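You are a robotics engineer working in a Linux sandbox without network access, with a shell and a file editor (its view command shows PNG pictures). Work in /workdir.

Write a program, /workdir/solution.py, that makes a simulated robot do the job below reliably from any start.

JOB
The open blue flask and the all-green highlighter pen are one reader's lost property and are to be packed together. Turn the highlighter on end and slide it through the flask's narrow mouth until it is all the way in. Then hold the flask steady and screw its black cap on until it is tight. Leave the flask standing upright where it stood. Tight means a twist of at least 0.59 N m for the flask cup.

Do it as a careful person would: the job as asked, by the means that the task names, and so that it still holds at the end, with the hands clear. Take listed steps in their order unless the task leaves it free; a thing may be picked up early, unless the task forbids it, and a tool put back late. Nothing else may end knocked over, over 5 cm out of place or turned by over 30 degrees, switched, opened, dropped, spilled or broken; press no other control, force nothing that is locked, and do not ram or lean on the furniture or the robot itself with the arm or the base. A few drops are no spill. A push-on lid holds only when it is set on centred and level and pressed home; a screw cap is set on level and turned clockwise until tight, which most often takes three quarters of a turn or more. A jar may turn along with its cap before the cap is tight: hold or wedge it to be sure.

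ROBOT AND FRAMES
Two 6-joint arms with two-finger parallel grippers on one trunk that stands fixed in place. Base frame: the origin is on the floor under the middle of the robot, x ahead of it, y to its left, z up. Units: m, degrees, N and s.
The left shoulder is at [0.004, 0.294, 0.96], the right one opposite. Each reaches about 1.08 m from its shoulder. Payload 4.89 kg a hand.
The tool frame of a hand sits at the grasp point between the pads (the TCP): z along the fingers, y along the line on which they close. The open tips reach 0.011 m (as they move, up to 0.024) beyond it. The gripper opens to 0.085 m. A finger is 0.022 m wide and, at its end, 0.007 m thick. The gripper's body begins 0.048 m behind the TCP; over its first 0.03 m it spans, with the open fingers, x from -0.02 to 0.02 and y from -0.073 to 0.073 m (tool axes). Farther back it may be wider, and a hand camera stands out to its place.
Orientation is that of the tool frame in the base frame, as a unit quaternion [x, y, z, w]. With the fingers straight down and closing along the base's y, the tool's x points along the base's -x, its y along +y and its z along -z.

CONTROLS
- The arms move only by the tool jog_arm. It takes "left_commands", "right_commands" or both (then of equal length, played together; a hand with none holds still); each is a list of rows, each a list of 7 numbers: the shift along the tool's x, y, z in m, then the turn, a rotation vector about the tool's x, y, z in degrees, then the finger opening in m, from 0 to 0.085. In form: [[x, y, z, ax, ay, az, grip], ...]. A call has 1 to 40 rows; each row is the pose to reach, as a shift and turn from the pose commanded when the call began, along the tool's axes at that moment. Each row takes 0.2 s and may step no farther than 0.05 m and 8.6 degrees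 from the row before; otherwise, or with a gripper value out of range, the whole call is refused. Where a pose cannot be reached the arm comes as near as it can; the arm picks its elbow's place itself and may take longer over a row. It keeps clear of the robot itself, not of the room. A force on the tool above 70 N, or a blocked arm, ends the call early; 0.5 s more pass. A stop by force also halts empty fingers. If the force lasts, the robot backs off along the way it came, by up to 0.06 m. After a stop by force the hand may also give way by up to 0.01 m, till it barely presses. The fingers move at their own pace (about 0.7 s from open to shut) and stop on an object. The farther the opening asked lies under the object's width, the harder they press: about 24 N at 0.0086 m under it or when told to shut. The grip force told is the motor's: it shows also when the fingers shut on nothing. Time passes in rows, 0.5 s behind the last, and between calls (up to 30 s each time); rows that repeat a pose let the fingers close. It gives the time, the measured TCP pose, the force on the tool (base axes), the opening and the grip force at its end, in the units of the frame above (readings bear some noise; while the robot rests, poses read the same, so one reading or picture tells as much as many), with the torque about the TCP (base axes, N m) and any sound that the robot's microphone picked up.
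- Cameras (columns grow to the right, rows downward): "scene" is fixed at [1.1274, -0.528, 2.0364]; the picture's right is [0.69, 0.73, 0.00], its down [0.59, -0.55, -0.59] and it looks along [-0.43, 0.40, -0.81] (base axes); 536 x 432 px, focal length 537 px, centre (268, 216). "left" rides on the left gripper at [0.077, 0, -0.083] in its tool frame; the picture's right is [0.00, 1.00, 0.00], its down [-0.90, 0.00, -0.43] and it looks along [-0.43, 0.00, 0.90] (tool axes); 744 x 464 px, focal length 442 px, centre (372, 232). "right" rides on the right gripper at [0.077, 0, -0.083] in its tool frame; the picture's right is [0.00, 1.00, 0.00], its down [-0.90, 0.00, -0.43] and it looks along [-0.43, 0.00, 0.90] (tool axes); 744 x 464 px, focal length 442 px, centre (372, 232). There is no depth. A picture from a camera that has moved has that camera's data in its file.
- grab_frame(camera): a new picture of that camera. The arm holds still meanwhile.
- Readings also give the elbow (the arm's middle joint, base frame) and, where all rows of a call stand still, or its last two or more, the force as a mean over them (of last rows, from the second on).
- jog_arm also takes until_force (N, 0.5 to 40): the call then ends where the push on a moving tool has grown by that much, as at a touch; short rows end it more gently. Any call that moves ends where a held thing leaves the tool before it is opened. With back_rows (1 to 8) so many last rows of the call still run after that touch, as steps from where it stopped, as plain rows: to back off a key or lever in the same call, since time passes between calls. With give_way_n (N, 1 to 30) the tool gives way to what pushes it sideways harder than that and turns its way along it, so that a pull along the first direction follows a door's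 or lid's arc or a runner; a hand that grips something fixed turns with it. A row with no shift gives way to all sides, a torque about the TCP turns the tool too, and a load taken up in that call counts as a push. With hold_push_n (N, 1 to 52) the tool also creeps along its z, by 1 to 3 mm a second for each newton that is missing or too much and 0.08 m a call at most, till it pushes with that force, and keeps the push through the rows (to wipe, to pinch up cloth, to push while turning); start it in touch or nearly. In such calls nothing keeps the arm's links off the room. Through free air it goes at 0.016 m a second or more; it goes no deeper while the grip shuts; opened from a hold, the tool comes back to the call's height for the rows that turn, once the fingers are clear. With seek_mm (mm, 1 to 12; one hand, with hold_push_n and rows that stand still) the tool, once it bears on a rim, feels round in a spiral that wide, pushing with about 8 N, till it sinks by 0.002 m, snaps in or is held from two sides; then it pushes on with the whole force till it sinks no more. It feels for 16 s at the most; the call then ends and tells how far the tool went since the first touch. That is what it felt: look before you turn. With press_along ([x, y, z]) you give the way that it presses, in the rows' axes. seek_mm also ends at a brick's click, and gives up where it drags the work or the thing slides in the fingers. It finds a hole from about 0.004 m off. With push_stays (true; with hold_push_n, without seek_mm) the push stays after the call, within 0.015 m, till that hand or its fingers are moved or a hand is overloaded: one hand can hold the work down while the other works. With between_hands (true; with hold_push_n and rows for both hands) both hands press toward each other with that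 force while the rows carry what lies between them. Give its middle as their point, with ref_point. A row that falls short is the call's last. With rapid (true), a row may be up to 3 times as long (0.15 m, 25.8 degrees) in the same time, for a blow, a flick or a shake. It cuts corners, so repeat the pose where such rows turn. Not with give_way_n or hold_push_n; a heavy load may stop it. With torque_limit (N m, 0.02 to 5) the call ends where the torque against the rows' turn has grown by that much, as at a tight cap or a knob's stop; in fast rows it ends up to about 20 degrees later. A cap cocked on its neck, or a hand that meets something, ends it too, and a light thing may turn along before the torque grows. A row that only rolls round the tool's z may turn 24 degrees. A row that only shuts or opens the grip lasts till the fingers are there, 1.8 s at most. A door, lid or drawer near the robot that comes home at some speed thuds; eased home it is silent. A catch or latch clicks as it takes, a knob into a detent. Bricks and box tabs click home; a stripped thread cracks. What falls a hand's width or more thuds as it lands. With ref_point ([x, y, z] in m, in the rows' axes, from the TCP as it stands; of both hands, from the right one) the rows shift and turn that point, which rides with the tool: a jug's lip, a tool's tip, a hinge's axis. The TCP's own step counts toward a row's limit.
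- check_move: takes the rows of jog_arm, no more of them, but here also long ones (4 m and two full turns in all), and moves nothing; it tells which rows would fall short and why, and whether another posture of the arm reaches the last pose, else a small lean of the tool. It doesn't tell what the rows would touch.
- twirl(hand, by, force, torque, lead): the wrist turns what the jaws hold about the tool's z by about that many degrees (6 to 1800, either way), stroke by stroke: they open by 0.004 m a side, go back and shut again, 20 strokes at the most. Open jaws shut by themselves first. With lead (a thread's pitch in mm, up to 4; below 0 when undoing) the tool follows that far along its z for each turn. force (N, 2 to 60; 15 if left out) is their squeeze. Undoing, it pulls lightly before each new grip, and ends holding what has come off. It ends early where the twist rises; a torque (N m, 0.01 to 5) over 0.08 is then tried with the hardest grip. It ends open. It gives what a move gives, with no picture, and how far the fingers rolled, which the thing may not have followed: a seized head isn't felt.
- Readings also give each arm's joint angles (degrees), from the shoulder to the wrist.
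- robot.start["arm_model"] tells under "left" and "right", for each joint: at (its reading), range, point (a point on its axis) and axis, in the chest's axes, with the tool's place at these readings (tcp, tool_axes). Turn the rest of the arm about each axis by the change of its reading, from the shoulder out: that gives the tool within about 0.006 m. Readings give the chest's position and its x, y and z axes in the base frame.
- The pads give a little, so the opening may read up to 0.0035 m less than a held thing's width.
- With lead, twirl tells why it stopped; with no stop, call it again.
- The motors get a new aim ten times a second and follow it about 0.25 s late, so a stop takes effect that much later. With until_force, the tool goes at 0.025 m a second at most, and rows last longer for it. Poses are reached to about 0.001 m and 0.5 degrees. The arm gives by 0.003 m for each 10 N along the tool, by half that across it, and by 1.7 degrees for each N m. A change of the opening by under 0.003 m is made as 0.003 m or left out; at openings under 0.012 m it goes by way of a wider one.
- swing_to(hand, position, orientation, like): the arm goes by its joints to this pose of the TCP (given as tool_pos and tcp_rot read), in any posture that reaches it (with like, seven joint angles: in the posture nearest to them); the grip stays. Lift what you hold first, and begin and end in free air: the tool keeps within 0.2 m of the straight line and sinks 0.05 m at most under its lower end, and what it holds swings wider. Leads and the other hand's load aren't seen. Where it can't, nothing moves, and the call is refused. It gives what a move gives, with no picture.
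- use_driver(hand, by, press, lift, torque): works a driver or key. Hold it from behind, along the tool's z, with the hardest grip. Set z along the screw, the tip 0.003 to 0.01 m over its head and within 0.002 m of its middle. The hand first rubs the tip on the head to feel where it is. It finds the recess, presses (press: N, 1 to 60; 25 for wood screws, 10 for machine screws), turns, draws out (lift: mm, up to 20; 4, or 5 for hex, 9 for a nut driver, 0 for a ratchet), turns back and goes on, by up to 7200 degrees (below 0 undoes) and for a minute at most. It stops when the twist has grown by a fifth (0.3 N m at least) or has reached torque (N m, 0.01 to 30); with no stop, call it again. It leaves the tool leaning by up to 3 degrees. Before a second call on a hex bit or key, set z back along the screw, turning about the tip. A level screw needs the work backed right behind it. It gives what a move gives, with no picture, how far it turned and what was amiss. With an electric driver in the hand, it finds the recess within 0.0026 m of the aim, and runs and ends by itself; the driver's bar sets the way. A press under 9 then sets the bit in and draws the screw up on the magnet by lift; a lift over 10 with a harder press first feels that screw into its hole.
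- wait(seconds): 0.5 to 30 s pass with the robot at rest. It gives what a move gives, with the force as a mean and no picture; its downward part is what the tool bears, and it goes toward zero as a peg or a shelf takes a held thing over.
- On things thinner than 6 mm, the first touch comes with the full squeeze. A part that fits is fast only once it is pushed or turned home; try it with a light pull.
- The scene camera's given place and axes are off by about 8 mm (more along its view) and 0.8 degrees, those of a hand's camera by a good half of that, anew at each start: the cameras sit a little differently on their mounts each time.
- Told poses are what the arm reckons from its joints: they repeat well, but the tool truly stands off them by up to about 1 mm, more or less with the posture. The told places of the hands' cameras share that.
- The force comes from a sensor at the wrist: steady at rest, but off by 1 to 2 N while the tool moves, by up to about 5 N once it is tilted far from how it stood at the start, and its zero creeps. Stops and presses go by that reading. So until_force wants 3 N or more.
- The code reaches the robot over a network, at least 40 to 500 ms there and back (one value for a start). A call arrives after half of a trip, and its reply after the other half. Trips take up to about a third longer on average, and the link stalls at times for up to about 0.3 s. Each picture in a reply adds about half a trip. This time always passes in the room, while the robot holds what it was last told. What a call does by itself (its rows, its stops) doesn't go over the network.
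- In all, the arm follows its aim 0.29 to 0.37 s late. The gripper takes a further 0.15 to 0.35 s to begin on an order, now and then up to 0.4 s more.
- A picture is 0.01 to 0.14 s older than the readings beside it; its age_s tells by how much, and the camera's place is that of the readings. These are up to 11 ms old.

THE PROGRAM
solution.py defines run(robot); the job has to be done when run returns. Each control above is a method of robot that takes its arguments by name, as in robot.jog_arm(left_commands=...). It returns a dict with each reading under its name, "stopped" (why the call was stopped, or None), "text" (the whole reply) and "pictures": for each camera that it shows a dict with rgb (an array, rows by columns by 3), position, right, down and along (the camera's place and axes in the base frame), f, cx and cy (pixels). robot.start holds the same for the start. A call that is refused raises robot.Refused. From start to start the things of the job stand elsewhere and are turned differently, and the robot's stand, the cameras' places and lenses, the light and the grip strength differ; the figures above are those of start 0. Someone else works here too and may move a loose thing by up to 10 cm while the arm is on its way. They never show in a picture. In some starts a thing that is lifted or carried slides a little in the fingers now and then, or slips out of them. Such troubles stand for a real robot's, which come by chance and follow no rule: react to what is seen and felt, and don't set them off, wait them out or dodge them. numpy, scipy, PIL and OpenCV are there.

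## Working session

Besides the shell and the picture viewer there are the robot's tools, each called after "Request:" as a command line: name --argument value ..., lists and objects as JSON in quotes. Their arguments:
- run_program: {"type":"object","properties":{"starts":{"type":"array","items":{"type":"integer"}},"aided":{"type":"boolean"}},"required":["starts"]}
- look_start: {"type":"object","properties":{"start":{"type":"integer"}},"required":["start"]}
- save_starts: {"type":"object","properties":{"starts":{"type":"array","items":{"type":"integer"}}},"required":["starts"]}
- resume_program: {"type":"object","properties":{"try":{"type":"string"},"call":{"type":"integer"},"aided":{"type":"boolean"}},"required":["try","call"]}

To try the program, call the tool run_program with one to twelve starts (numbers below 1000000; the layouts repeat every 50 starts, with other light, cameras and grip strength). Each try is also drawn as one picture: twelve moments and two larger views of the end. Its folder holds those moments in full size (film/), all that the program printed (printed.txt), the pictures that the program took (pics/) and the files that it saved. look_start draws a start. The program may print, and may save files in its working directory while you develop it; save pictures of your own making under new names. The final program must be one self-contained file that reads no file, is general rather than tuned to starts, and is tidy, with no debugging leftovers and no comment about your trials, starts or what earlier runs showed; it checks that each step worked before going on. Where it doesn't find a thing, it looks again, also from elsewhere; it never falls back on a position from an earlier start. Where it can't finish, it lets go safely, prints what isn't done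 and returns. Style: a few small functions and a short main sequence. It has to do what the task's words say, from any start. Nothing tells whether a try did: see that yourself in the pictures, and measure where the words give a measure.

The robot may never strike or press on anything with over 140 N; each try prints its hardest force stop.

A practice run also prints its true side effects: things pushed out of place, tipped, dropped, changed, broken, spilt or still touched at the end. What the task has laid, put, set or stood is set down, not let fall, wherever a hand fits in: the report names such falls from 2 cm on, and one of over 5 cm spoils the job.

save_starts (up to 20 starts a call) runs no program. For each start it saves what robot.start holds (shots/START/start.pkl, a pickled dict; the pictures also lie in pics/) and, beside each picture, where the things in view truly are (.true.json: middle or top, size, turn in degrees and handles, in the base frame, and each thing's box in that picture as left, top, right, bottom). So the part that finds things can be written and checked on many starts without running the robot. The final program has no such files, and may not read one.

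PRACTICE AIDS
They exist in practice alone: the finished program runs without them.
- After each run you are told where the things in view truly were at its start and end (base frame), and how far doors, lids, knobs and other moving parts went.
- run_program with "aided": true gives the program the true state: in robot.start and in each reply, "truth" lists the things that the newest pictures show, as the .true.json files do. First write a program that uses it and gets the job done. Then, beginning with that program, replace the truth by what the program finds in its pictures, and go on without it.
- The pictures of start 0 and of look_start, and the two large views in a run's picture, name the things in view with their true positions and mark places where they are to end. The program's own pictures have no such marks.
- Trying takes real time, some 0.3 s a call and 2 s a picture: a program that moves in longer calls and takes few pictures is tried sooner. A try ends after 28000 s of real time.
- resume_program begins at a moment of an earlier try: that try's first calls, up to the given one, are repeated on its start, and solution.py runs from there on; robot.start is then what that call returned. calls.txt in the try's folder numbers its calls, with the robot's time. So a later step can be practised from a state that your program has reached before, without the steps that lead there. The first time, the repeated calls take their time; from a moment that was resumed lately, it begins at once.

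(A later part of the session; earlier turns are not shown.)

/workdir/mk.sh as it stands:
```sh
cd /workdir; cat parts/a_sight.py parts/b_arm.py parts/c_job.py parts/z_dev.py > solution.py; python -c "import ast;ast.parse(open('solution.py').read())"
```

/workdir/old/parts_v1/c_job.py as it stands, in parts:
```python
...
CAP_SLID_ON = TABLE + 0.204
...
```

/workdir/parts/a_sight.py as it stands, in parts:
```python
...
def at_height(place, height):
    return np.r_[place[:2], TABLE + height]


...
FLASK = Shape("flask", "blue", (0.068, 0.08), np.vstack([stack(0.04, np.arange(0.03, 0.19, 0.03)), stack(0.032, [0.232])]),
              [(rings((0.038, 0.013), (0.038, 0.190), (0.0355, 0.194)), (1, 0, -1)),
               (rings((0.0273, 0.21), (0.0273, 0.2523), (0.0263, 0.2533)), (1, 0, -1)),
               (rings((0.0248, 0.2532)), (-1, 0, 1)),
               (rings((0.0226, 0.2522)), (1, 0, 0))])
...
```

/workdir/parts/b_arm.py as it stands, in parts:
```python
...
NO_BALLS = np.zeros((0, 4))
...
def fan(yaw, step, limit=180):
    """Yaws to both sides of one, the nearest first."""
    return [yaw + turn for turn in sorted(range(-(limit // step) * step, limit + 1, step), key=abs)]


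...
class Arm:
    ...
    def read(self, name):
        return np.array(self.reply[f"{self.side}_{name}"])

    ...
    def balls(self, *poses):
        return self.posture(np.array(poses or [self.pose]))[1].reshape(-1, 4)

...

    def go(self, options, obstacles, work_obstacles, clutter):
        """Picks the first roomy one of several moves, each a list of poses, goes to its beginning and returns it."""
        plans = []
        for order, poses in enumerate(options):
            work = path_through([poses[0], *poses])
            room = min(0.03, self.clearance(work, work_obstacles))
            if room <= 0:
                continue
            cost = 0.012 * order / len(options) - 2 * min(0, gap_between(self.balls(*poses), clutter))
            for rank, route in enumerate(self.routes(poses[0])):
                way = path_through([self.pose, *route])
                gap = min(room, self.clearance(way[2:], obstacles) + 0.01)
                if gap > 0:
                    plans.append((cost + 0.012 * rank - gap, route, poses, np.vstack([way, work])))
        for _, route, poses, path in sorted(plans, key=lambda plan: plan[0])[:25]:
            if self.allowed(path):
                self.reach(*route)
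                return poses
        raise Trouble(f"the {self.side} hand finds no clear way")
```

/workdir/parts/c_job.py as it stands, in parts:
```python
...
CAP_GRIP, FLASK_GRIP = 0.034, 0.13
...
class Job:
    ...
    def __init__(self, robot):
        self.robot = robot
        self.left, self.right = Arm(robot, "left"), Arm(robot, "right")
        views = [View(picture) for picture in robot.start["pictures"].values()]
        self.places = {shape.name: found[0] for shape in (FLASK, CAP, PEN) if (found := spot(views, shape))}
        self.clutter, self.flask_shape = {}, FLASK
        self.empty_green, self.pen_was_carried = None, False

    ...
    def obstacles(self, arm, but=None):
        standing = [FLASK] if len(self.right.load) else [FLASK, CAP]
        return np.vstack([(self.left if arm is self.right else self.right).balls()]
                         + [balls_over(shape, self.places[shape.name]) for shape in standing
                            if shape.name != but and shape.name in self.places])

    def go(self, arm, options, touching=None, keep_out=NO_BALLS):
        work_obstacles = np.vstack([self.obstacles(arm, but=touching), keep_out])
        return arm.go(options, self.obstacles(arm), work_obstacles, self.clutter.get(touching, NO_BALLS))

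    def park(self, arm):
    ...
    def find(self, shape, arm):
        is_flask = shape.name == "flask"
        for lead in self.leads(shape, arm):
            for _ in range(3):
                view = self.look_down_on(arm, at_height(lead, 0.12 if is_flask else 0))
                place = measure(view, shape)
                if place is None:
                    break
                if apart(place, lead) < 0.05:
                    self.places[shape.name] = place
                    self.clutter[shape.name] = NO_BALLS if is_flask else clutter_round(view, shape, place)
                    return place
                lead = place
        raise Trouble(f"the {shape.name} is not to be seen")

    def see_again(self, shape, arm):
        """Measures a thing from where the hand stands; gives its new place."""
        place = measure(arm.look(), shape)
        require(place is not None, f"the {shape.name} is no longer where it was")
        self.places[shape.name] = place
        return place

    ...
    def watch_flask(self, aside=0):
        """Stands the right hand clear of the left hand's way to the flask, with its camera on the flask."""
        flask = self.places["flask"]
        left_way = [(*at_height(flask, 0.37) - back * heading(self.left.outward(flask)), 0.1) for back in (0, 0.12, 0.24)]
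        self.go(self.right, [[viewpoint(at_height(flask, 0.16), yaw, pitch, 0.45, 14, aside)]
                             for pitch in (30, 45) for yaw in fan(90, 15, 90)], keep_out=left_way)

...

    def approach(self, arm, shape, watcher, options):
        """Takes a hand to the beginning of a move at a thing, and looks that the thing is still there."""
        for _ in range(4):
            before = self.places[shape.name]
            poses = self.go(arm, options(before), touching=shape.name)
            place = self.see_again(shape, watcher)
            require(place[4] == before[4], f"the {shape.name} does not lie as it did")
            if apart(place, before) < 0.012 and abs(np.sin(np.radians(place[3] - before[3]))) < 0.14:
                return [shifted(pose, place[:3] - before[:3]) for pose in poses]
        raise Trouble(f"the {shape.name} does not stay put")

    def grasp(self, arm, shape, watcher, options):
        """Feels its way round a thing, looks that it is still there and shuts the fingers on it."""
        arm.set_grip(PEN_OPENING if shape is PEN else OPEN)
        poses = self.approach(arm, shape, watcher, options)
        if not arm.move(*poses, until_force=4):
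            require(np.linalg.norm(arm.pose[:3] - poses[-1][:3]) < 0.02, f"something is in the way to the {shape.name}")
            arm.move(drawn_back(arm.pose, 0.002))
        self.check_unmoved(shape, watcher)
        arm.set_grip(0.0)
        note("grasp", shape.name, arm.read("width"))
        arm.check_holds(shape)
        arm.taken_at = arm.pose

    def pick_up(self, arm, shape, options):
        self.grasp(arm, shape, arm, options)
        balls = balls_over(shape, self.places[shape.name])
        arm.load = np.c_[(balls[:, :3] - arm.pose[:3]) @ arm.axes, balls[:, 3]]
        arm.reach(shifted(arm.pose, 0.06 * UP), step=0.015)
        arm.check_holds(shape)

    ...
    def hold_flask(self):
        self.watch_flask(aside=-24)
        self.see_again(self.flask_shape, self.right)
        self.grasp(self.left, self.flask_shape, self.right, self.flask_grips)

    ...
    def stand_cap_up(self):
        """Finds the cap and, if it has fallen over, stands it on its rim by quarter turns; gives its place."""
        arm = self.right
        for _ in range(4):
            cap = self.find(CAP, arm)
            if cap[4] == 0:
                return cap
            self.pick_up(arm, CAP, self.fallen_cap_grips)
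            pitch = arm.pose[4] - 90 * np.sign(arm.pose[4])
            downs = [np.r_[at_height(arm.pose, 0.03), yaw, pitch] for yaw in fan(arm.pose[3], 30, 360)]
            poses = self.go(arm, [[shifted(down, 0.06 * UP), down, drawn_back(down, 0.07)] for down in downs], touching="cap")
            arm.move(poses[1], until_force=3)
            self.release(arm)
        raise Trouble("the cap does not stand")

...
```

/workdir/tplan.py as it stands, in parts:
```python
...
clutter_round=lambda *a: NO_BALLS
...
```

```bash
cd /workdir; python - <<'E'
s=open('parts/c_job.py').read()
def rep(a,b):
    global s
    assert s.count(a)==1,a
    s=s.replace(a,b)
rep('''    def go(self, arm, options, touching=None, keep_out=NO_BALLS):
        work_obstacles = np.vstack([self.obstacles(arm, but=touching), keep_out])
        return arm.go(options, self.obstacles(arm), work_obstacles, self.clutter.get(touching, NO_BALLS))
''','''    def go(self, arm, options, touching=None, shun=NO_BALLS):
        return arm.go(options, self.obstacles(arm), self.obstacles(arm, but=touching), shun)
''')
rep("self.clutter, self.flask_shape = {}, FLASK","self.clutter, self.flask_shape = NO_BALLS, FLASK")
rep('''        is_flask = shape.name == "flask"
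''','''        """Measures a thing from above, and notes what lies round it."""
''')
rep('''at_height(lead, 0.12 if is_flask else 0))''','''at_height(lead, shape.balls[:, 2].mean()))''')
rep('''                    self.places[shape.name] = place
                    self.clutter[shape.name] = NO_BALLS if is_flask else clutter_round(view, shape, place)
''','''                    self.places[shape.name], self.clutter = place, clutter_round(view, shape, place)
''')
rep("keep_out=left_way","shun=np.array(left_way)")
rep("def approach(self, arm, shape, watcher, options):","def approach(self, arm, shape, watcher, options, shun=NO_BALLS):")
rep("options(before), touching=shape.name)","options(before), shape.name, shun)")
rep("def grasp(self, arm, shape, watcher, options):","def grasp(self, arm, shape, watcher, options, shun):")
rep("poses = self.approach(arm, shape, watcher, options)","poses = self.approach(arm, shape, watcher, options, shun)")
rep("self.grasp(arm, shape, arm, options)","self.grasp(arm, shape, arm, options, self.clutter)")
rep('''        self.see_again(self.flask_shape, self.right)
        self.grasp(self.left, self.flask_shape, self.right, self.flask_grips)''','''        flask = self.see_again(self.flask_shape, self.right)
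        screwing = [np.r_[at_height(flask, CAP_SLID_ON + CAP_GRIP), yaw, 0] for yaw in fan(0, 45)]
        right_way = np.nan_to_num(self.right.balls(*screwing)) + [0, 0, 0, 0.02]
        self.grasp(self.left, self.flask_shape, self.right, self.flask_grips, right_way)''')
rep('''for down in downs], touching="cap")''','''for down in downs],
                            "cap", self.clutter)''')
open('parts/c_job.py','w').write(s)
s=open('parts/b_arm.py').read()
rep("def go(self, options, obstacles, work_obstacles, clutter):","def go(self, options, obstacles, work_obstacles, shun):")
rep("self.balls(*poses), clutter))","self.balls(*poses), shun))")
rep('''        """Picks the first roomy one of several moves, each a list of poses, goes to its beginning and returns it."""''','''        """Picks the first roomy one of several moves, each a list of poses, goes to its beginning and returns it.

        Obstacles rule a move out; balls to shun only count against it.
        """''')
open('parts/b_arm.py','w').write(s)
E
export OMP_NUM_THREADS=1; python tplan.py 0 0 G; python tplan.py 0 0 A 37 1 2 0 5 20;  python tplan.py 1 0.1 PC; sh mk.sh
```

```text
37 F[0.43 0.32] l ook_int(-120,-15) calibrat(-7,15,gap11) pack_pen(22,-20) slide_pe(-32,70) look_int(-120,-15) hold_fla(-73,70,hub) cap_flas(105,15) set_cap_(-78,15,gap18)
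37 F[0.43 0.32] l ook_int(-120,-15) calibrat(-7,15,gap11) pack_pen(22,-20) slide_pe(-32,70) look_int(-120,-15) hold_fla(-73,70,hub) cap_flas(105,15) set_cap_(-78,15,gap18)
 1 F[ 0.3  -0.03]  look_int(0,0) pack_pen(20,-20) slide_pe(16,70) look_int(0,0) hold_fla(-53,70) cap_flas(0,-10) set_cap_(-134,-10,gap18)
 2 F[ 0.35 -0.07]  look_int(-0,0) pack_pen(40,-20) slide_pe(0,70) look_int(-0,0) hold_fla(-68,70) cap_flas(0,0) set_cap_(-135,0,gap18)
 0 F[ 0.73 -0.1 ]  look_int(0,0) pack_pen(23,-20) slide_pe(0,70) look_int(0,0) hold_fla(17,70) cap_flas(0,0) set_cap_(-19,0,gap18)
 5 F[ 0.41 -0.34]  look_int(0,0) pack_pen(18,-20) slide_pe(-0,70) look_int(0,0) cap_flas(-20,0,gap15) hold_fla(-0,70) set_cap_(-35,0,gap18)
20 F[ 0.22 -0.09]  look_int(0,0) pack_pen(26,-20) slide_pe(0,70) look_int(0,0) hold_fla(-53,70) cap_flas(0,-10) set_cap_(-155,-10,gap18)
```

Request:
run_program --starts '[11,12,13,14,15,17,20,22,24,35,37,45]' --aided true

```text
start 11: the program ran to its end; ended at 295 s after 155 calls; force stops 0; side effects: none; picture: runs/017_start11/film.png
truly, at the start (base frame, m): highlighter middle [0.473, 0.086, 0.758], turned -116.0 degrees; vacuum flask middle [0.273, -0.043, 0.876], turned -33.0 degrees
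truly, at the end (base frame, m): highlighter middle [0.273, -0.046, 0.819], turned -130.0 degrees; vacuum flask middle [0.274, -0.043, 0.876], turned -34.0 degrees
Done: the highlighter is in the flask and the cap is tight.

start 12: the program ran to its end; ended at 482 s after 235 calls; force stops 0; side effects: none; picture: runs/017_start12/film.png
truly, at the start (base frame, m): highlighter middle [0.411, 0.292, 0.758], turned 18.0 degrees; vacuum flask middle [0.619, -0.05, 0.876], turned -90.0 degrees
truly, at the end (base frame, m): highlighter middle [0.619, -0.05, 0.816], turned 88.0 degrees; vacuum flask middle [0.619, -0.049, 0.876], turned -90.0 degrees
Trouble: the right hand was stopped short
Trouble: the cap did not slide over the neck
Done: the highlighter is in the flask and the cap is tight.

start 13: the program ran to its end; ended at 533 s after 273 calls; force stops 0; side effects: none; picture: runs/017_start13/film.png
truly, at the start (base frame, m): highlighter middle [0.79, 0.34, 0.758], turned -51.0 degrees; vacuum flask middle [0.719, -0.147, 0.876], turned 82.0 degrees
truly, at the end (base frame, m): highlighter middle [0.717, -0.148, 0.819], turned -124.0 degrees; vacuum flask middle [0.719, -0.147, 0.876], turned 82.0 degrees
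Trouble: the left hand was stopped short
Trouble: the right hand was stopped short
Trouble: the right hand finds no clear way
Trouble: the cap is not to be seen
Trouble: the cap is no longer where it was
Trouble: the cap is not to be seen
Trouble: the cap is no longer where it was
Not done: setting the cap on; screwing the cap tight

start 14: the program ran to its end; ended at 461 s after 254 calls; force stops 0; side effects: none; picture: runs/017_start14/film.png
truly, at the start (base frame, m): highlighter middle [0.31, 0.26, 0.758], turned -134.0 degrees; vacuum flask middle [0.289, -0.12, 0.876], turned 107.0 degrees
truly, at the end (base frame, m): vacuum flask middle [0.29, -0.12, 0.876], turned 107.0 degrees; flask cup middle [0.29, -0.12, 0.982], turned 159.0 degrees
Trouble: the highlighter is not to be seen in the flask
Trouble: the highlighter is not to be seen
Trouble: the highlighter is not to be seen
Done: the highlighter is in the flask and the cap is tight.

start 15: the program ran to its end; ended at 343 s after 174 calls; force stops 0; side effects: none; picture: runs/017_start15/film.png
truly, at the start (base frame, m): highlighter middle [0.258, 0.179, 0.758], turned 155.0 degrees; vacuum flask middle [0.376, -0.01, 0.876], turned -162.0 degrees
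truly, at the end (base frame, m): highlighter middle [0.38, -0.01, 0.819], turned -64.0 degrees; vacuum flask middle [0.377, -0.008, 0.876], turned -161.0 degrees
Trouble: the highlighter has been moved
Done: the highlighter is in the flask and the cap is tight.

start 17: the program ran to its end; ended at 569 s after 298 calls; force stops 0; side effects: none; picture: runs/017_start17/film.png
truly, at the start (base frame, m): highlighter middle [0.69, 0.357, 0.758], turned 31.0 degrees; vacuum flask middle [0.824, -0.141, 0.876], turned 114.0 degrees
truly, at the end (base frame, m): vacuum flask middle [0.824, -0.141, 0.876], turned 114.0 degrees
Trouble: the highlighter is not to be seen in the flask
Trouble: the highlighter is not to be seen
Trouble: the highlighter is not to be seen
Trouble: the highlighter is not to be seen
Trouble: the highlighter is not to be seen
Trouble: the highlighter is not to be seen
Not done: putting the highlighter in the flask; setting the cap on; screwing the cap tight

start 20: the program ran to its end; ended at 339 s after 175 calls; force stops 0; side effects: none; picture: runs/017_start20/film.png
truly, at the start (base frame, m): highlighter middle [0.417, 0.463, 0.758], turned 35.0 degrees; vacuum flask middle [0.218, -0.085, 0.876], turned 119.0 degrees; fanned book middle [0.73, 0.138, 0.853], turned -71.0 degrees; marker pen middle [0.35, 0.167, 0.759], turned -90.0 degrees
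truly, at the end (base frame, m): highlighter middle [0.217, -0.08, 0.819], turned -82.0 degrees; vacuum flask middle [0.218, -0.084, 0.876], turned 114.0 degrees
Trouble: the highlighter has been moved
Done: the highlighter is in the flask and the cap is tight.

start 22: the program ran to its end; ended at 303 s after 147 calls; force stops 0; side effects: none; picture: runs/017_start22/film.png
truly, at the start (base frame, m): highlighter middle [0.383, 0.365, 0.758], turned -146.0 degrees; vacuum flask middle [0.277, 0.028, 0.876], turned -60.0 degrees
truly, at the end (base frame, m): highlighter middle [0.277, 0.027, 0.819], turned -105.0 degrees; vacuum flask middle [0.278, 0.027, 0.876], turned -61.0 degrees
Done: the highlighter is in the flask and the cap is tight.

start 24: the program ran to its end; ended at 323 s after 178 calls; force stops 0; side effects: none; picture: runs/017_start24/film.png
truly, at the start (base frame, m): highlighter middle [0.273, 0.265, 0.758], turned -137.0 degrees; vacuum flask middle [0.324, -0.148, 0.876], turned -145.0 degrees
truly, at the end (base frame, m): highlighter middle [0.324, -0.149, 0.819], turned -27.0 degrees; vacuum flask middle [0.325, -0.148, 0.876], turned -144.0 degrees; flask cup middle [0.325, -0.148, 0.982], turned 103.0 degrees
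Trouble: the highlighter has been moved
Done: the highlighter is in the flask and the cap is tight.

start 35: the program ran to its end; ended at 567 s after 297 calls; force stops 0; side effects: none; picture: runs/017_start35/film.png
truly, at the start (base frame, m): highlighter middle [0.763, 0.324, 0.758], turned 144.0 degrees; vacuum flask middle [0.846, -0.052, 0.876], turned -36.0 degrees
truly, at the end (base frame, m): vacuum flask middle [0.846, -0.052, 0.876], turned -36.0 degrees
Trouble: the highlighter is not to be seen in the flask
Trouble: the highlighter is not to be seen
Trouble: the highlighter is not to be seen
Trouble: the highlighter is not to be seen
Trouble: the highlighter is not to be seen
Trouble: the highlighter is not to be seen
Not done: putting the highlighter in the flask; setting the cap on; screwing the cap tight

start 37: the program ran to its end; ended at 355 s after 185 calls; force stops 0; side effects: none; picture: runs/017_start37/film.png
truly, at the start (base frame, m): highlighter middle [0.404, 0.563, 0.758], turned 47.0 degrees; vacuum flask middle [0.428, 0.323, 0.876], turned 68.0 degrees
truly, at the end (base frame, m): highlighter middle [0.404, 0.563, 0.758], turned 47.0 degrees; vacuum flask middle [0.428, 0.323, 0.876], turned 68.0 degrees
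Trouble: the views of the flask do not agree
Trouble: the views of the flask do not agree
Trouble: the views of the flask do not agree
Trouble: the views of the flask do not agree
Trouble: the views of the flask do not agree
Trouble: the views of the flask do not agree
Not done: finding the flask; putting the highlighter in the flask; setting the cap on; screwing the cap tight

start 45: the program ran to its end; ended at 517 s after 268 calls; force stops 0; side effects: none; picture: runs/017_start45/film.png
truly, at the start (base frame, m): highlighter middle [0.771, 0.311, 0.758], turned 44.0 degrees; vacuum flask middle [0.772, 0.082, 0.876], turned 144.0 degrees
truly, at the end (base frame, m): vacuum flask middle [0.772, 0.082, 0.876], turned 144.0 degrees
Trouble: the right hand was stopped short
Trouble: the left hand was stopped short
Trouble: the highlighter is not to be seen in the flask
Trouble: the highlighter is not to be seen
Trouble: the highlighter is not to be seen
Trouble: the highlighter is not to be seen
Not done: putting the highlighter in the flask; setting the cap on; screwing the cap tight
```

```bash
cd /workdir; for s in 11 12 13 14 15 17 20 22 24 35 37 45; do d=runs/017_start$s; echo "$s green: $(grep green $d/notes.txt | awk '{printf "%s ",$3}') | $(grep -h 'hang \|closed ' $d/notes.txt | cut -d' ' -f2- | tr -s ' ' | tr '\n' ';')"; done; echo; for s in 12 13 45; do echo "== $s"; grep -v ' turn \| go \|measure\|green' runs/017_start$s/notes.txt | tr -s ' ' | cut -c1-190 | head -48; done
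```

```text
11 green: 0.8927 1.0862  | hang [ 0.3924 -0.6568 5.0659] [-2.8672 0.2731 0. ] 0.8583;closed [ 0.2747 -0.0421 0.75 0. 0. ] 0.1989 [-0.0822 0.1323 0. ] 0.6083;
12 green: 0.8275 1.0438  | hang [ 2.333 -1.4066 -2.7946] [0.1726 0.2068 0. ] 0.7667;closed [ 0.6189 -0.0485 0.75 0. 0. ] 0.199 [-0.2876 0.0631 0. ] 0.6833;
13 green: 1.0402 1.0535 1.5137  | hang [ 2.4186 -1.3824 -0.4217] [-3.0972 -3.5575 0. ] 0.65;
14 green: 1.0161 1.0903 1.0891 1.0903 1.0969  | hang [-1.8983 4.3431 5.5357] [-2.8233 -1.191 0. ] 0.8417;closed [ 0.2891 -0.119 0.75 0. 0. ] 0.1988 [-0.2588 -0.0362 0. ] 0.5667;
15 green: 0.8119 1.1658  | hang [0.8836 1.5926 4.1204] [0.0173 0.0129 0. ] 0.875;closed [ 0.3782 -0.0067 0.75 0. 0. ] 0.199 [-0.3077 -0.2657 0. ] 0.625;
17 green: 0.9618 0.8206 0.8546 0.83 0.8655 0.8107 0.8449  | hang [0.0823 0.4298 9.0893] [-0.0946 -0.1278 0. ] 0.6667;
20 green: 1.0038 1.2698  | hang [-0.8566 -1.9349 1.7971] [-3.2977 -0.1414 0. ] 0.7083;closed [ 0.218 -0.085 0.75 0. 0. ] 0.199 [-0.0388 -0.5622 0. ] 0.3917;
22 green: 0.9956 1.2537  | hang [0.3022 1.9604 6.5472] [ 1.8633 -0.5252 0. ] 0.6917;closed [0.2778 0.0277 0.75 0. 0. ] 0.199 [-0.1671 -0.0366 0. ] 0.6667;
24 green: 0.9105 1.2134  | hang [-1.0331 1.674 1.5418] [-2.7382 -1.2607 0. ] 0.7417;closed [ 0.3248 -0.1476 0.75 0. 0. ] 0.199 [-0.2486 -0.0242 0. ] 0.5833;
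35 green: 0.9843 1.0005 1.0093 1.0043 0.9959 1.0116 0.9985  | hang [ 3.5124 -1.0185 0.2543] [-0.1507 -0.2514 0. ] 0.8417;
37 green: 0.9747 0.9586 0.9633 0.984 0.9725 0.9493  | 
45 green: 0.9919 0.9384 0.9452 0.9488 0.9382  | hang [ 0.9935 -0.2577 6.002 ] [-0.0998 -0.2102 0. ] 0.65;

== 12
[0|0] T at highlighter [0.411 0.292 0.758] yaw 18.0 tilt 0
[0|0] T at vacuum flask [ 0.619 -0.05 0.876] yaw -90.0 tilt 0
[7|12] T at marker pen [0.589 0.15 0.759] yaw -90.0 tilt 0
[17|30] calibrate [ 0.6188 -0.0504 0.75 ] [-0. 0.0007 0.0076 0.0072 -0.0014 -0.0013] 0.6938
[28|54] unmoved highlighter 0.5667 [-0.0008 -0.0008 0. 0.0525 0. ]
[29|57] T held highlighter [ 3.9163 0.2048 22.1901] tilt 0 pitch -20.1 z 0.759
[29|57] grasp highlighter 0.0157
[34|68] T held highlighter [ 3.461 0.039 25.2644] tilt 30 pitch 8.0 z 1.083
[37|72] hang [ 2.333 -1.4066 -2.7946] [0.1726 0.2068 0. ] 0.7667
[38|74] T held highlighter [ 5.1797 -0.3816 27.3694] tilt 90 pitch 70.3 z 1.114
[39|80] T at flask cup [ 0.37 -0.25 0.783] yaw -90.0 tilt 0
[40|80] unmoved flask 0.625 [0. 0.0001 0. 0. 0. ]
[41|82] HEARD thud
[41|82] T MOVED highlighter [ 0.614 -0.04 0.819] yaw 114.0 tilt 100 from [ 0.618 -0.052 1.012] L [0.5998, -0.0361, 1.0257] R [0.6172, -0.2537, 1.1988]
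[65|128] unmoved flask 0.6812 [-0.0001 0. 0. 0. 0. ]
[66|131] grasp flask 0.0738
[72|145] unmoved cap 0.2417 [ 0. -0. 0. 0. 0.]
[73|147] T held flask cup [-0.1091 0.3935 2.0008] tilt 0 pitch -0.1 z 0.783
[73|147] grasp cap 0.0735
[74|149] STOP stopped in row 6 (right hand): the held thing left the tool; the commanded 
[74|149] T held flask cup [ 0.2935 0.1268 61.0995] tilt 0 pitch 0.1 z 0.783
[74|149] TROUBLE the right hand was stopped short
[100|204] unmoved flask 0.6812 [-0.0001 -0. 0. 0. 0. ]
[101|207] grasp flask 0.0738
[107|222] unmoved cap 0.25 [-0.0002 -0. 0. 0. 0. ]
[108|224] T held flask cup [0.8885 0.2596 0.8962] tilt 0 pitch 0.2 z 0.783
[108|224] grasp cap 0.0724
[109|227] T held flask cup [ 0.838 -0.2673 8.1967] tilt 0 pitch 0.2 z 0.836
[111|230] T held flask cup [ 0.7193 0.2247 11.197 ] tilt 0 pitch 0.2 z 1.088
[112|234] T held flask cup [ 0.5412 -0.19 13.8972] tilt 0 pitch 0.3 z 1.085
[113|234] stage [ 0.6193 -0.0501 0.75 ] 0.6667 [-0.0045 -0.0015 -0.0341] [-0.2418 -1.289 0. ] 0.1667
[116|238] STOP stopped in row 1 (right hand): the force on the tool changed by as much as 
[116|238] down [-0.0008 -0.0002 0.062 ]
[117|246] STOP stopped in row 3 (right hand): it sank and bears again, or is held from two
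[117|246] T MOVED highlighter [ 0.615 -0.04 0.819] yaw 108.0 tilt 98 from [ 0.614 -0.04 0.819] L [0.615, -0.0472, 0.8806] R [0.6212, -0.0494, 1.0001]
[117|246] seek [-0.0026 -0.0008 0.012 ]
[118|247] STOP stopped in row 1 (right hand): the force on the tool changed by as much as 
[118|247] down [-0.0027 -0.0008 0.012 ]
[118|247] TROUBLE the cap did not slide over the neck
[119|249] T MOVED highlighter [ 0.612 -0.04 0.819] yaw 115.0 tilt 100 from [ 0.615 -0.04 0.819] L [0.6152, -0.0472, 0.8803] R [0.6211, -0.0494, 1.07]
[124|262] STOP stopped in row 3 (right hand): the force on the tool changed by as much as 
[148|313] unmoved flask 0.6792 [-0. -0.0001 0. 0. 0. ]
[149|316] grasp flask 0.0738
[155|330] unmoved cap 0.225 [0.0001 0. 0. 0. 0. ]
[156|333] T held flask cup [ 0.1354 -0.0408 1.1 ] tilt 0 pitch 0.0 z 0.783
[156|333] grasp cap 0.0721
[159|339] T held flask cup [-0.6552 0.0202 6.3016] tilt 1 pitch 0.1 z 1.094
[161|342] stage [ 0.6189 -0.0493 0.75 ] 0.6729 [-0.0017 0.0001 -0.0337] [-0.5591 -1.365 0. ] 0.1667
== 13
[0|0] T at highlighter [0.79 0.34 0.758] yaw -51.0 tilt 0
[0|0] T at vacuum flask [ 0.719 -0.147 0.876] yaw 82.0 tilt 0
[7|13] T at flask cup [ 0.82 -0.3 0.783] yaw -90.0 tilt 0
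[10|18] T at marker pen [0.908 0.1 0.759] yaw -90.0 tilt 0
[17|30] calibrate [ 0.7191 -0.1472 0.75 ] [-0.0018 -0.0028 0.009 -0.003 -0.0024 0.0012] 0.7271
[29|58] unmoved highlighter 0.5667 [ 0.0009 -0.0012 0. 0.1317 0. ]
[30|60] T held highlighter [-2.0676 0.3726 18.9285] tilt 8 pitch -19.9 z 0.759
[30|60] grasp highlighter 0.0159
[35|72] STOP stopped in row 20 (left hand): the held thing left the tool; the commanded 
[35|72] HEARD thud
[35|72] T MOVED highlighter [0.781 0.244 0.758] yaw -102.0 tilt 84 from [0.788 0.338 0.819] L [0.7583, 0.1835, 1.1086] R [0.7189, -0.3512, 1.2015]
[35|72] TROUBLE the left hand was stopped short
[36|74] T MOVED highlighter [0.782 0.244 0.758] yaw -102.0 tilt 90 from [0.781 0.244 0.758] L [0.7582, 0.1833, 1.1086] R [0.7188, -0.3514, 1.2016]
[68|138] unmoved highlighter 0.5917 [ 0.0003 0.0012 0. -0.1 0. ]
[69|141] T held highlighter [ 3.8282 0.4719 22.7353] tilt 91 pitch -19.8 z 0.758
[69|141] grasp highlighter 0.0156
[74|152] T held highlighter [ 3.8755 -0.143 26.7208] tilt 90 pitch 8.2 z 1.082
[77|156] hang [ 2.4186 -1.3824 -0.4217] [-3.0972 -3.5575 0. ] 0.65
[80|163] unmoved flask 0.6438 [0. 0. 0. 0. 0.]
[81|165] HEARD thud
[81|165] T MOVED highlighter [ 0.718 -0.148 0.819] yaw -143.0 tilt 90 from [ 0.717 -0.147 1.014] L [0.6992, -0.1312, 1.0261] R [0.72, -0.3528, 1.2017]
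[105|210] unmoved flask 0.6729 [ 0.0001 -0. 0. 0. 0. ]
[106|212] grasp flask 0.0732
[113|228] unmoved cap 0.225 [-0.0003 -0.0002 0. 0. 0. ]
[114|230] T held flask cup [0.3172 0.5587 1.2989] tilt 0 pitch -0.0 z 0.783
[114|230] grasp cap 0.0728
[117|235] STOP stopped in row 9 (right hand): the held thing left the tool; the commanded 
[117|235] HEARD thud
[117|235] T MOVED flask cup [ 0.862 -0.156 0.785] yaw 61.0 tilt 178 from [ 0.82 -0.3 0.843] L [0.7144, -0.1445, 0.8797] R [0.8198, -0.3013, 1.0866]
[117|235] TROUBLE the right hand was stopped short
[118|237] T MOVED flask cup [ 0.863 -0.15 0.783] yaw 62.0 tilt 180 from [ 0.862 -0.156 0.785] L [0.7144, -0.1444, 0.8797] R [0.8192, -0.3009, 1.1563]
[143|288] TROUBLE the right hand finds no clear way
[181|357] TROUBLE the cap is not to be seen
[205|404] TROUBLE the cap is no longer where it was
[244|475] TROUBLE the cap is not to be seen
[262|511] TROUBLE the cap is no longer where it was
== 45
[0|0] T at highlighter [0.771 0.311 0.758] yaw 44.0 tilt 0
[0|0] T at vacuum flask [0.772 0.082 0.876] yaw 144.0 tilt 0
[8|16] T at marker pen [0.85 0.188 0.759] yaw -90.0 tilt 0
[12|27] T at flask cup [ 0.82 -0.3 0.783] yaw -90.0 tilt 0
[19|34] calibrate [0.7716 0.0823 0.75 ] [ 0.0032 0.0048 0.0001 -0.0063 0.0069 -0.0018] 0.5354
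[31|61] unmoved highlighter 0.6 [-0.0007 0.0005 0. 0.0487 0. ]
[32|64] T held highlighter [-1.3354 -0.0312 19.6435] tilt 0 pitch -20.2 z 0.759
[32|64] grasp highlighter 0.0156
[35|71] STOP stopped in row 23 (left hand): the held thing left the tool; the commanded 
[35|71] T MOVED highlighter [0.771 0.31 0.759] yaw 44.0 tilt 0 from [0.771 0.31 0.818] L [0.775, 0.3141, 0.8377] R [0.7712, -0.1212, 1.1994]
[35|71] TROUBLE the right hand was stopped short
[58|120] unmoved highlighter 0.6083 [-0.001 0.0004 0. 0.14 0. ]
[59|122] T held highlighter [-1.3547 0.407 19.5276] tilt 2 pitch -20.1 z 0.759
[59|122] grasp highlighter 0.0156
[60|124] STOP stopped in row 6 (left hand): the held thing left the tool; the commanded p
[60|124] T MOVED highlighter [0.771 0.309 0.759] yaw 44.0 tilt 0 from [0.771 0.309 0.759] L [0.7752, 0.3121, 0.8371] R [0.4202, -0.5, 1.1799]
[60|124] TROUBLE the left hand was stopped short
[83|170] unmoved highlighter 0.6167 [-0.001 0.0002 0. 0.1038 0. ]
[84|173] T held highlighter [-1.3936 -0.3216 20.6595] tilt 0 pitch -19.9 z 0.759
[84|173] grasp highlighter 0.0156
[92|188] hang [ 0.9935 -0.2577 6.002 ] [-0.0998 -0.2102 0. ] 0.65
[95|195] unmoved flask 0.6292 [0. 0.0001 0. 0. 0. ]
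[96|198] HEARD thud
[96|198] T MOVED highlighter [0.763 0.079 0.819] yaw -148.0 tilt 98 from [0.772 0.084 1.02 ] L [0.7529, 0.0928, 1.0257] R [0.7723, -0.1237, 1.1974]
[107|221] TROUBLE the highlighter is not to be seen in the flask
[157|312] TROUBLE the highlighter is not to be seen
[207|403] TROUBLE the highlighter is not to be seen
[257|494] TROUBLE the highlighter is not to be seen
```

```bash
cd /workdir && cat mk.sh && wc -l parts/*.py && cat parts/a_sight.py
```

```text
cd /workdir; cat parts/a_sight.py parts/b_arm.py parts/c_job.py parts/z_dev.py > solution.py; python -c "import ast;ast.parse(open('solution.py').read())"
  282 parts/a_sight.py
  207 parts/b_arm.py
  389 parts/c_job.py
   68 parts/z_dev.py
  946 total
"""Slide the green highlighter into the blue flask, then screw the flask's black cap on tight.

The left hand carries the highlighter and steadies the flask. The right hand watches the flask and handles the cap.
A hand's pose is (x, y, z, yaw, pitch): pitch 0 points the fingers down, pitch 90 points them level along the yaw.
A thing's place is (x, y, z, yaw, tip): the point under its middle, and how far its top is tipped toward the yaw.
"""
import copy
from collections import namedtuple

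import cv2
import numpy as np
from scipy.linalg import block_diag
from scipy.spatial.transform import Rotation

TABLE = 0.75
FLASK_HEIGHT = 0.253
CAP_SLID_ON, CAP_SCREWED_ON = 0.204, 0.199
PEN_RADIUS, PEN_GREEN_LENGTH = 0.0085, 0.111
UP, LEVEL = np.eye(3)[2], np.eye(3)[:2]


class Trouble(Exception):
    """A step did not go as it should."""


def require(condition, complaint):
    if not condition:
        raise Trouble(complaint)


def heading(yaw):
    return np.array([np.cos(np.radians(yaw)), np.sin(np.radians(yaw)), 0.0])


def bearing(vector):
    return np.degrees(np.arctan2(vector[1], vector[0]))


def apart(one, other):
    return np.linalg.norm(one[:2] - other[:2])


def at_height(place, height):
    return np.r_[place[:2], TABLE + height]


def tool_axes(yaw, pitch):
    return Rotation.from_euler("ZY", np.stack([yaw, -pitch], -1), degrees=True).as_matrix() * [-1, 1, -1]


# ---------------------------------------------------------------- seeing

def rings(*profile):
    """Points on a turned solid, given as (radius, height) pairs."""
    return np.array([radius * heading(yaw) + height * UP for radius, height in profile for yaw in range(0, 360, 4)])


def stack(radius, heights):
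    """Balls (x, y, z, radius) on an upright line."""
    return np.array([(0, 0, height, radius) for height in heights])


# A shape has the widths at which the fingers hold it, balls that cover it, and contours. Each contour is a convex
# solid with the mix of red, green and blue that rises on crossing its outline outwards.
Shape = namedtuple("Shape", "name colour widths balls contours")
FLASK = Shape("flask", "blue", (0.068, 0.08), np.vstack([stack(0.04, np.arange(0.03, 0.19, 0.03)), stack(0.032, [0.232])]),
              [(rings((0.038, 0.013), (0.038, 0.190), (0.0355, 0.194)), (1, 0, -1)),
               (rings((0.0273, 0.21), (0.0273, 0.2523), (0.0263, 0.2533)), (1, 0, -1)),
               (rings((0.0248, 0.2532)), (-1, 0, 1)),
               (rings((0.0226, 0.2522)), (1, 0, 0))])
CAP = Shape("cap", "black", (0.064, 0.08), stack(0.043, [0.03]),
            [(rings((0.0375, 0.001), (0.0375, 0.011), (0.0342, 0.0583), (0.0327, 0.0618), (0.0292, 0.0633)), (1, 0, -0.5))])
PEN = Shape("highlighter", "green", (0.012, 0.022), stack(0.012, np.linspace(-0.055, 0.055, 5)),
            [(rings((0.0075, -0.0555), (0.0084, -0.053), (0.0084, 0.053), (0.0075, 0.0555)), (1, -2, 1))])
CAPPED_FLASK = FLASK._replace(contours=[FLASK.contours[0], (CAP.contours[0][0] + CAP_SCREWED_ON * UP, (1, 0, -0.5))])


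def laid(shape, place):
    """The shape tipped over as at a place."""
    if not place[4]:
        return shape
    turn = Rotation.from_euler("ZY", place[3:], degrees=True)
    points, mix = turn.apply(shape.contours[0][0]), shape.contours[0][1]
    foot = np.r_[(points.min(0) + points.max(0))[:2] / 2, points[:, 2].min()]
    return shape._replace(balls=np.c_[turn.apply(shape.balls[:, :3]) - foot, shape.balls[:, 3]],
                          contours=[(points - foot, mix)])


def balls_over(shape, place):
    return laid(shape, place).balls + np.r_[place[:3], 0]


class View:
    """A picture with its camera."""

    def __init__(self, picture):
        self.rgb = cv2.GaussianBlur(picture["rgb"].astype(np.float32), (0, 0), 1.0)
        self.origin = np.array(picture["position"])
        self.axes = np.array([picture["right"], picture["down"], picture["along"]]).T
        self.focal, self.centre = picture["f"], np.array([picture["cx"], picture["cy"]]) - 0.5

    def remounted(self, change):
        view = copy.copy(self)
        view.origin = self.origin + self.axes @ change[:3]
        view.axes = self.axes @ Rotation.from_rotvec(change[3:]).as_matrix()
        return view

    def project(self, points):
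        local = (points - self.origin) @ self.axes
        return self.centre + self.focal * local[:, :2] / np.maximum(local[:, 2:], 0.01)

    def cast(self, pixels, height):
        """Where the rays of these pixels meet a level plane."""
        rays = np.c_[(pixels - self.centre) / self.focal, np.ones(len(pixels))] @ self.axes.T
        return self.origin + rays * (height - self.origin[2]) / np.minimum(rays[:, 2:], -1e-3)

    def mask(self, colour):
        red, green, blue = self.rgb.transpose(2, 0, 1) + 4
        wood = (red > 1.12 * green) & (red > 1.3 * blue) & (green > 0.9 * blue)
        level = np.median(red[wood]) if wood.any() else 100
        masks = {"wood": wood,
                 "blue": (blue > 1.4 * red) & (blue > 1.25 * green),
                 "green": (green > 1.15 * red) & (green > 1.2 * blue),
                 "black": (red - blue < 0.2 * level) & (np.maximum(red, blue) < 0.8 * level) & (blue < 1.4 * red)}
        return masks[colour].astype(np.uint8)

    def fill(self, pixels):
        hull = cv2.convexHull(np.rint(pixels).astype(np.int32))
        return cv2.fillConvexPoly(np.zeros(self.rgb.shape[:2], np.uint8), hull, 1)

    def greenness(self, points):
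        """How far green outweighs red and blue in the greenest part of what these points enclose."""
        red, green, blue = cv2.GaussianBlur(self.rgb, (0, 0), 2)[self.fill(self.project(points)) > 0].T + 4
        return np.percentile(green / np.maximum(red, blue), 95)

    def wood_round(self, region):
        """The share of table top in a band round a region."""
        band = cv2.dilate(region, np.ones((13, 13))) > cv2.dilate(region, np.ones((5, 5)))
        return self.mask("wood")[band].mean() if band.any() else 0.0


def blobs(mask, least):
    count, labels, stats, _ = cv2.connectedComponentsWithStats(mask)
    return [np.argwhere(labels == k)[:, ::-1] for k in range(1, count) if stats[k, cv2.CC_STAT_AREA] >= least]


def in_workspace(place):
    return 0.12 < place[0] < 1.05 and abs(place[1]) < 0.9


def match_silhouette(view, solid, region, place):
    """Slides a solid over the table till it covers a region best; gives the overlap and the place."""
    def overlap(at):
        pixels = view.project(solid + at)
        shown = view.fill(pixels)
        cut_off = max(0, cv2.contourArea(cv2.convexHull(pixels.astype(np.float32))) - np.count_nonzero(shown))
        return np.count_nonzero(shown & region) / (np.count_nonzero(shown | region) + 0.3 * cut_off)

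    for step in (0.04, 0.02, 0.01, 0.005, 0.002):
        place = max((place + step * np.array([i, j, 0]) for i in (0, -1, 1) for j in (0, -1, 1)), key=overlap)
    return overlap(place), place


def spot_upright(view, shape):
    """Yields (score, place) for each blob that could be the shape standing on the table."""
    solid = np.vstack([points[::3] for points, _ in shape.contours])
    middle = solid[:, 2].max() / 2
    for pixels in blobs(cv2.morphologyEx(view.mask(shape.colour), cv2.MORPH_OPEN, np.ones((3, 3))), 100):
        place = view.cast(pixels.mean(0)[None], TABLE + middle)[0] - middle * UP
        if in_workspace(place):
            overlap, place = match_silhouette(view, solid, view.fill(pixels), place)
            wood = view.wood_round(view.fill(view.project(solid + place)))
            yield overlap * (wood if shape is CAP else 0.7 + 0.3 * wood), np.r_[place, 0, 0]


def spot_pen(view):
    """Yields (score, place) for each green blob that could be the highlighter lying on the table."""
    gap = int(0.008 * view.focal / (view.origin[2] - TABLE)) // 2 * 2 + 3
    for pixels in blobs(cv2.morphologyEx(view.mask("green"), cv2.MORPH_CLOSE, np.ones((gap, gap))), 25):
        points = view.cast(pixels, TABLE + PEN_RADIUS)
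        middle = points.mean(0)
        if in_workspace(middle):
            _, spread, axes = np.linalg.svd(points - middle, full_matrices=False)
            length, width = spread[:2] * np.sqrt(12 / len(points))
            likeness = 1 - 8 * abs(length - PEN_GREEN_LENGTH) - 20 * abs(width - 2 * PEN_RADIUS)
            wood = view.wood_round(view.fill(pixels))
            yield likeness * (0.6 + 0.4 * wood), np.r_[middle[:2], TABLE, bearing(axes[0]), 90]


def spot(views, shape):
    """The rough places of a thing in these views, the likeliest first."""
    found = [hit for view in views for hit in (spot_pen(view) if shape is PEN else spot_upright(view, shape))]
    return [place for score, place in sorted(found, key=lambda hit: -hit[0]) if score > 0.45]


def placed(points, pose):
    return Rotation.from_rotvec(pose[3:6]).apply(points) + pose[:3]


def outline(view, points, pose):
    """Evenly spread points of a solid that lie on its outline in a view."""
    pixels = view.project(placed(points, pose))
    hull = cv2.convexHull(pixels.astype(np.float32), returnPoints=False)[:, 0]
    hull = np.r_[hull, hull[0]]
    way = np.r_[0, np.cumsum(np.linalg.norm(np.diff(pixels[hull], axis=0), axis=1))]
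    stations = np.linspace(0, way[-1], 120, endpoint=False)
    return np.stack([np.interp(stations, way, values) for values in points[hull].T], 1)


def edges(view, contour, pose, span):
    """Looks across a contour's outline for edges; gives the solid's points, their edge pixels and the normals."""
    points = outline(view, contour[0], pose)
    pixels = view.project(placed(points, pose))
    tangents = np.roll(pixels, -1, 0) - np.roll(pixels, 1, 0)
    normals = tangents[:, ::-1] * [1, -1] / (np.linalg.norm(tangents, axis=1, keepdims=True) + 1e-9)
    offsets = np.arange(-span - 1, span + 1.1, 0.25)
    grid = (pixels[:, None] + offsets[:, None] * normals[:, None]).astype(np.float32)
    profiles = cv2.remap(view.rgb @ np.float32(contour[1]), grid, None, cv2.INTER_LINEAR, borderValue=np.nan)
    slopes = np.nan_to_num(profiles[:, 8:] - profiles[:, :-8])
    peaks = slopes.max(1)
    weights = np.maximum(slopes - 0.8 * peaks[:, None], 1e-9)
    shifts = weights @ offsets[4:-4] / weights.sum(1)
    clear = (peaks > max(4, 0.35 * np.percentile(peaks, 80))) & (np.abs(shifts) < span - 0.5)
    return points[clear], (pixels + shifts[:, None] * normals)[clear], normals[clear]


def misses(views, marks, state):
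    """By how many pixels a shape misses the edges that were found, view by view."""
    return [np.concatenate([np.sum((view.remounted(state[6:]).project(placed(points, state)) - pixels) * normals, 1)
                            for points, pixels, normals in found]) for view, found in zip(views, marks)]


def leeway(shifts, turns=(), mount=()):
    """The ways in which a fit may stray: the thing's shifts and turns, and changes of the camera on its mount."""
    return block_diag(np.reshape(shifts, (-1, 3)), np.reshape(turns, (-1, 3)), np.reshape(mount, (-1, 6)))


def fit(views, shape, position, ways, spans=(20, 10, 5, 3)):
    """Fits a shape to its edges; gives its pose, the camera's change and the share of edges met in the worst view."""
    guess = np.r_[position[:3], np.zeros(9)]
    state, strays = guess, np.zeros(len(ways))
    for span in spans:
        marks = [[edges(view.remounted(state[6:]), contour, state, span) for contour in shape.contours] for view in views]
        for _ in range(4):
            miss = np.concatenate(misses(views, marks, state))
            slopes = np.array([np.concatenate(misses(views, marks, state + 1e-3 * way)) - miss for way in ways]) / 1e-3
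            weighted = slopes / (span ** 2 / 2 + 18 * miss ** 2)
            strays -= np.linalg.solve(weighted @ slopes.T + np.eye(len(ways)), weighted @ miss + strays)
            state = guess + strays @ ways
    met = min(np.sum(np.abs(miss) < 1.2) for miss in misses(views, marks, state))
    return state[:6], state[6:], met / (120 * len(shape.contours))


def refine(view, shape, place):
    """Fits a thing on the table from a rough place; gives the share of edges met and the exact place."""
    lying = place[4] % 180 != 0
    ways = leeway(np.diag([0.1, 0.1, 0.005]), 0.3 * UP) if lying else leeway(0.1 * LEVEL)
    pose, _, share = fit([view], laid(shape, place), place, ways)
    return share, np.r_[pose[:2], TABLE, place[3] + np.degrees(pose[5]), place[4]]


def measure(view, shape):
    """The exact place of a thing in a near view, or None. The cap may lie any way up."""
    for rough in spot([view], shape)[:2]:
        lies = [(0, 0), (0, 180), *((yaw, 94) for yaw in range(0, 360, 30))] if shape is CAP else [rough[3:]]
        share, place = max((refine(view, shape, np.r_[rough[:3], lie]) for lie in lies), key=lambda hit: hit[0])
        note("measure", shape.name, place, share)
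        if share > 0.35:
            return place
    return None


def clutter_round(view, shape, place):
    """Balls over whatever hides the table near a thing: low ones for all, columns for what is bulky and behind it."""
    thing = view.fill(view.project(laid(shape, place).contours[0][0] + place[:3]))
    hidden = ((view.mask("wood") | view.mask("blue") | cv2.dilate(thing, np.ones((15, 15)))) == 0).astype(np.uint8)
    low, bulky = (view.cast(np.argwhere(cv2.erode(hidden, np.ones((size, size)))[::step, ::step])[:, ::-1] * step, TABLE)
                  for size, step in ((5, 6), (41, 20)))
    balls = [(*foot[:2], TABLE + 0.01, 0.002) for foot in low if apart(foot, place) < 0.08]
    balls += [(*foot[:2], TABLE + height, 0.03) for foot in bulky for height in np.arange(0.03, 0.24, 0.045)
              if apart(foot, place) < 0.2 and foot[0] > place[0] - 0.03]
    return np.reshape(balls, (-1, 4))
```

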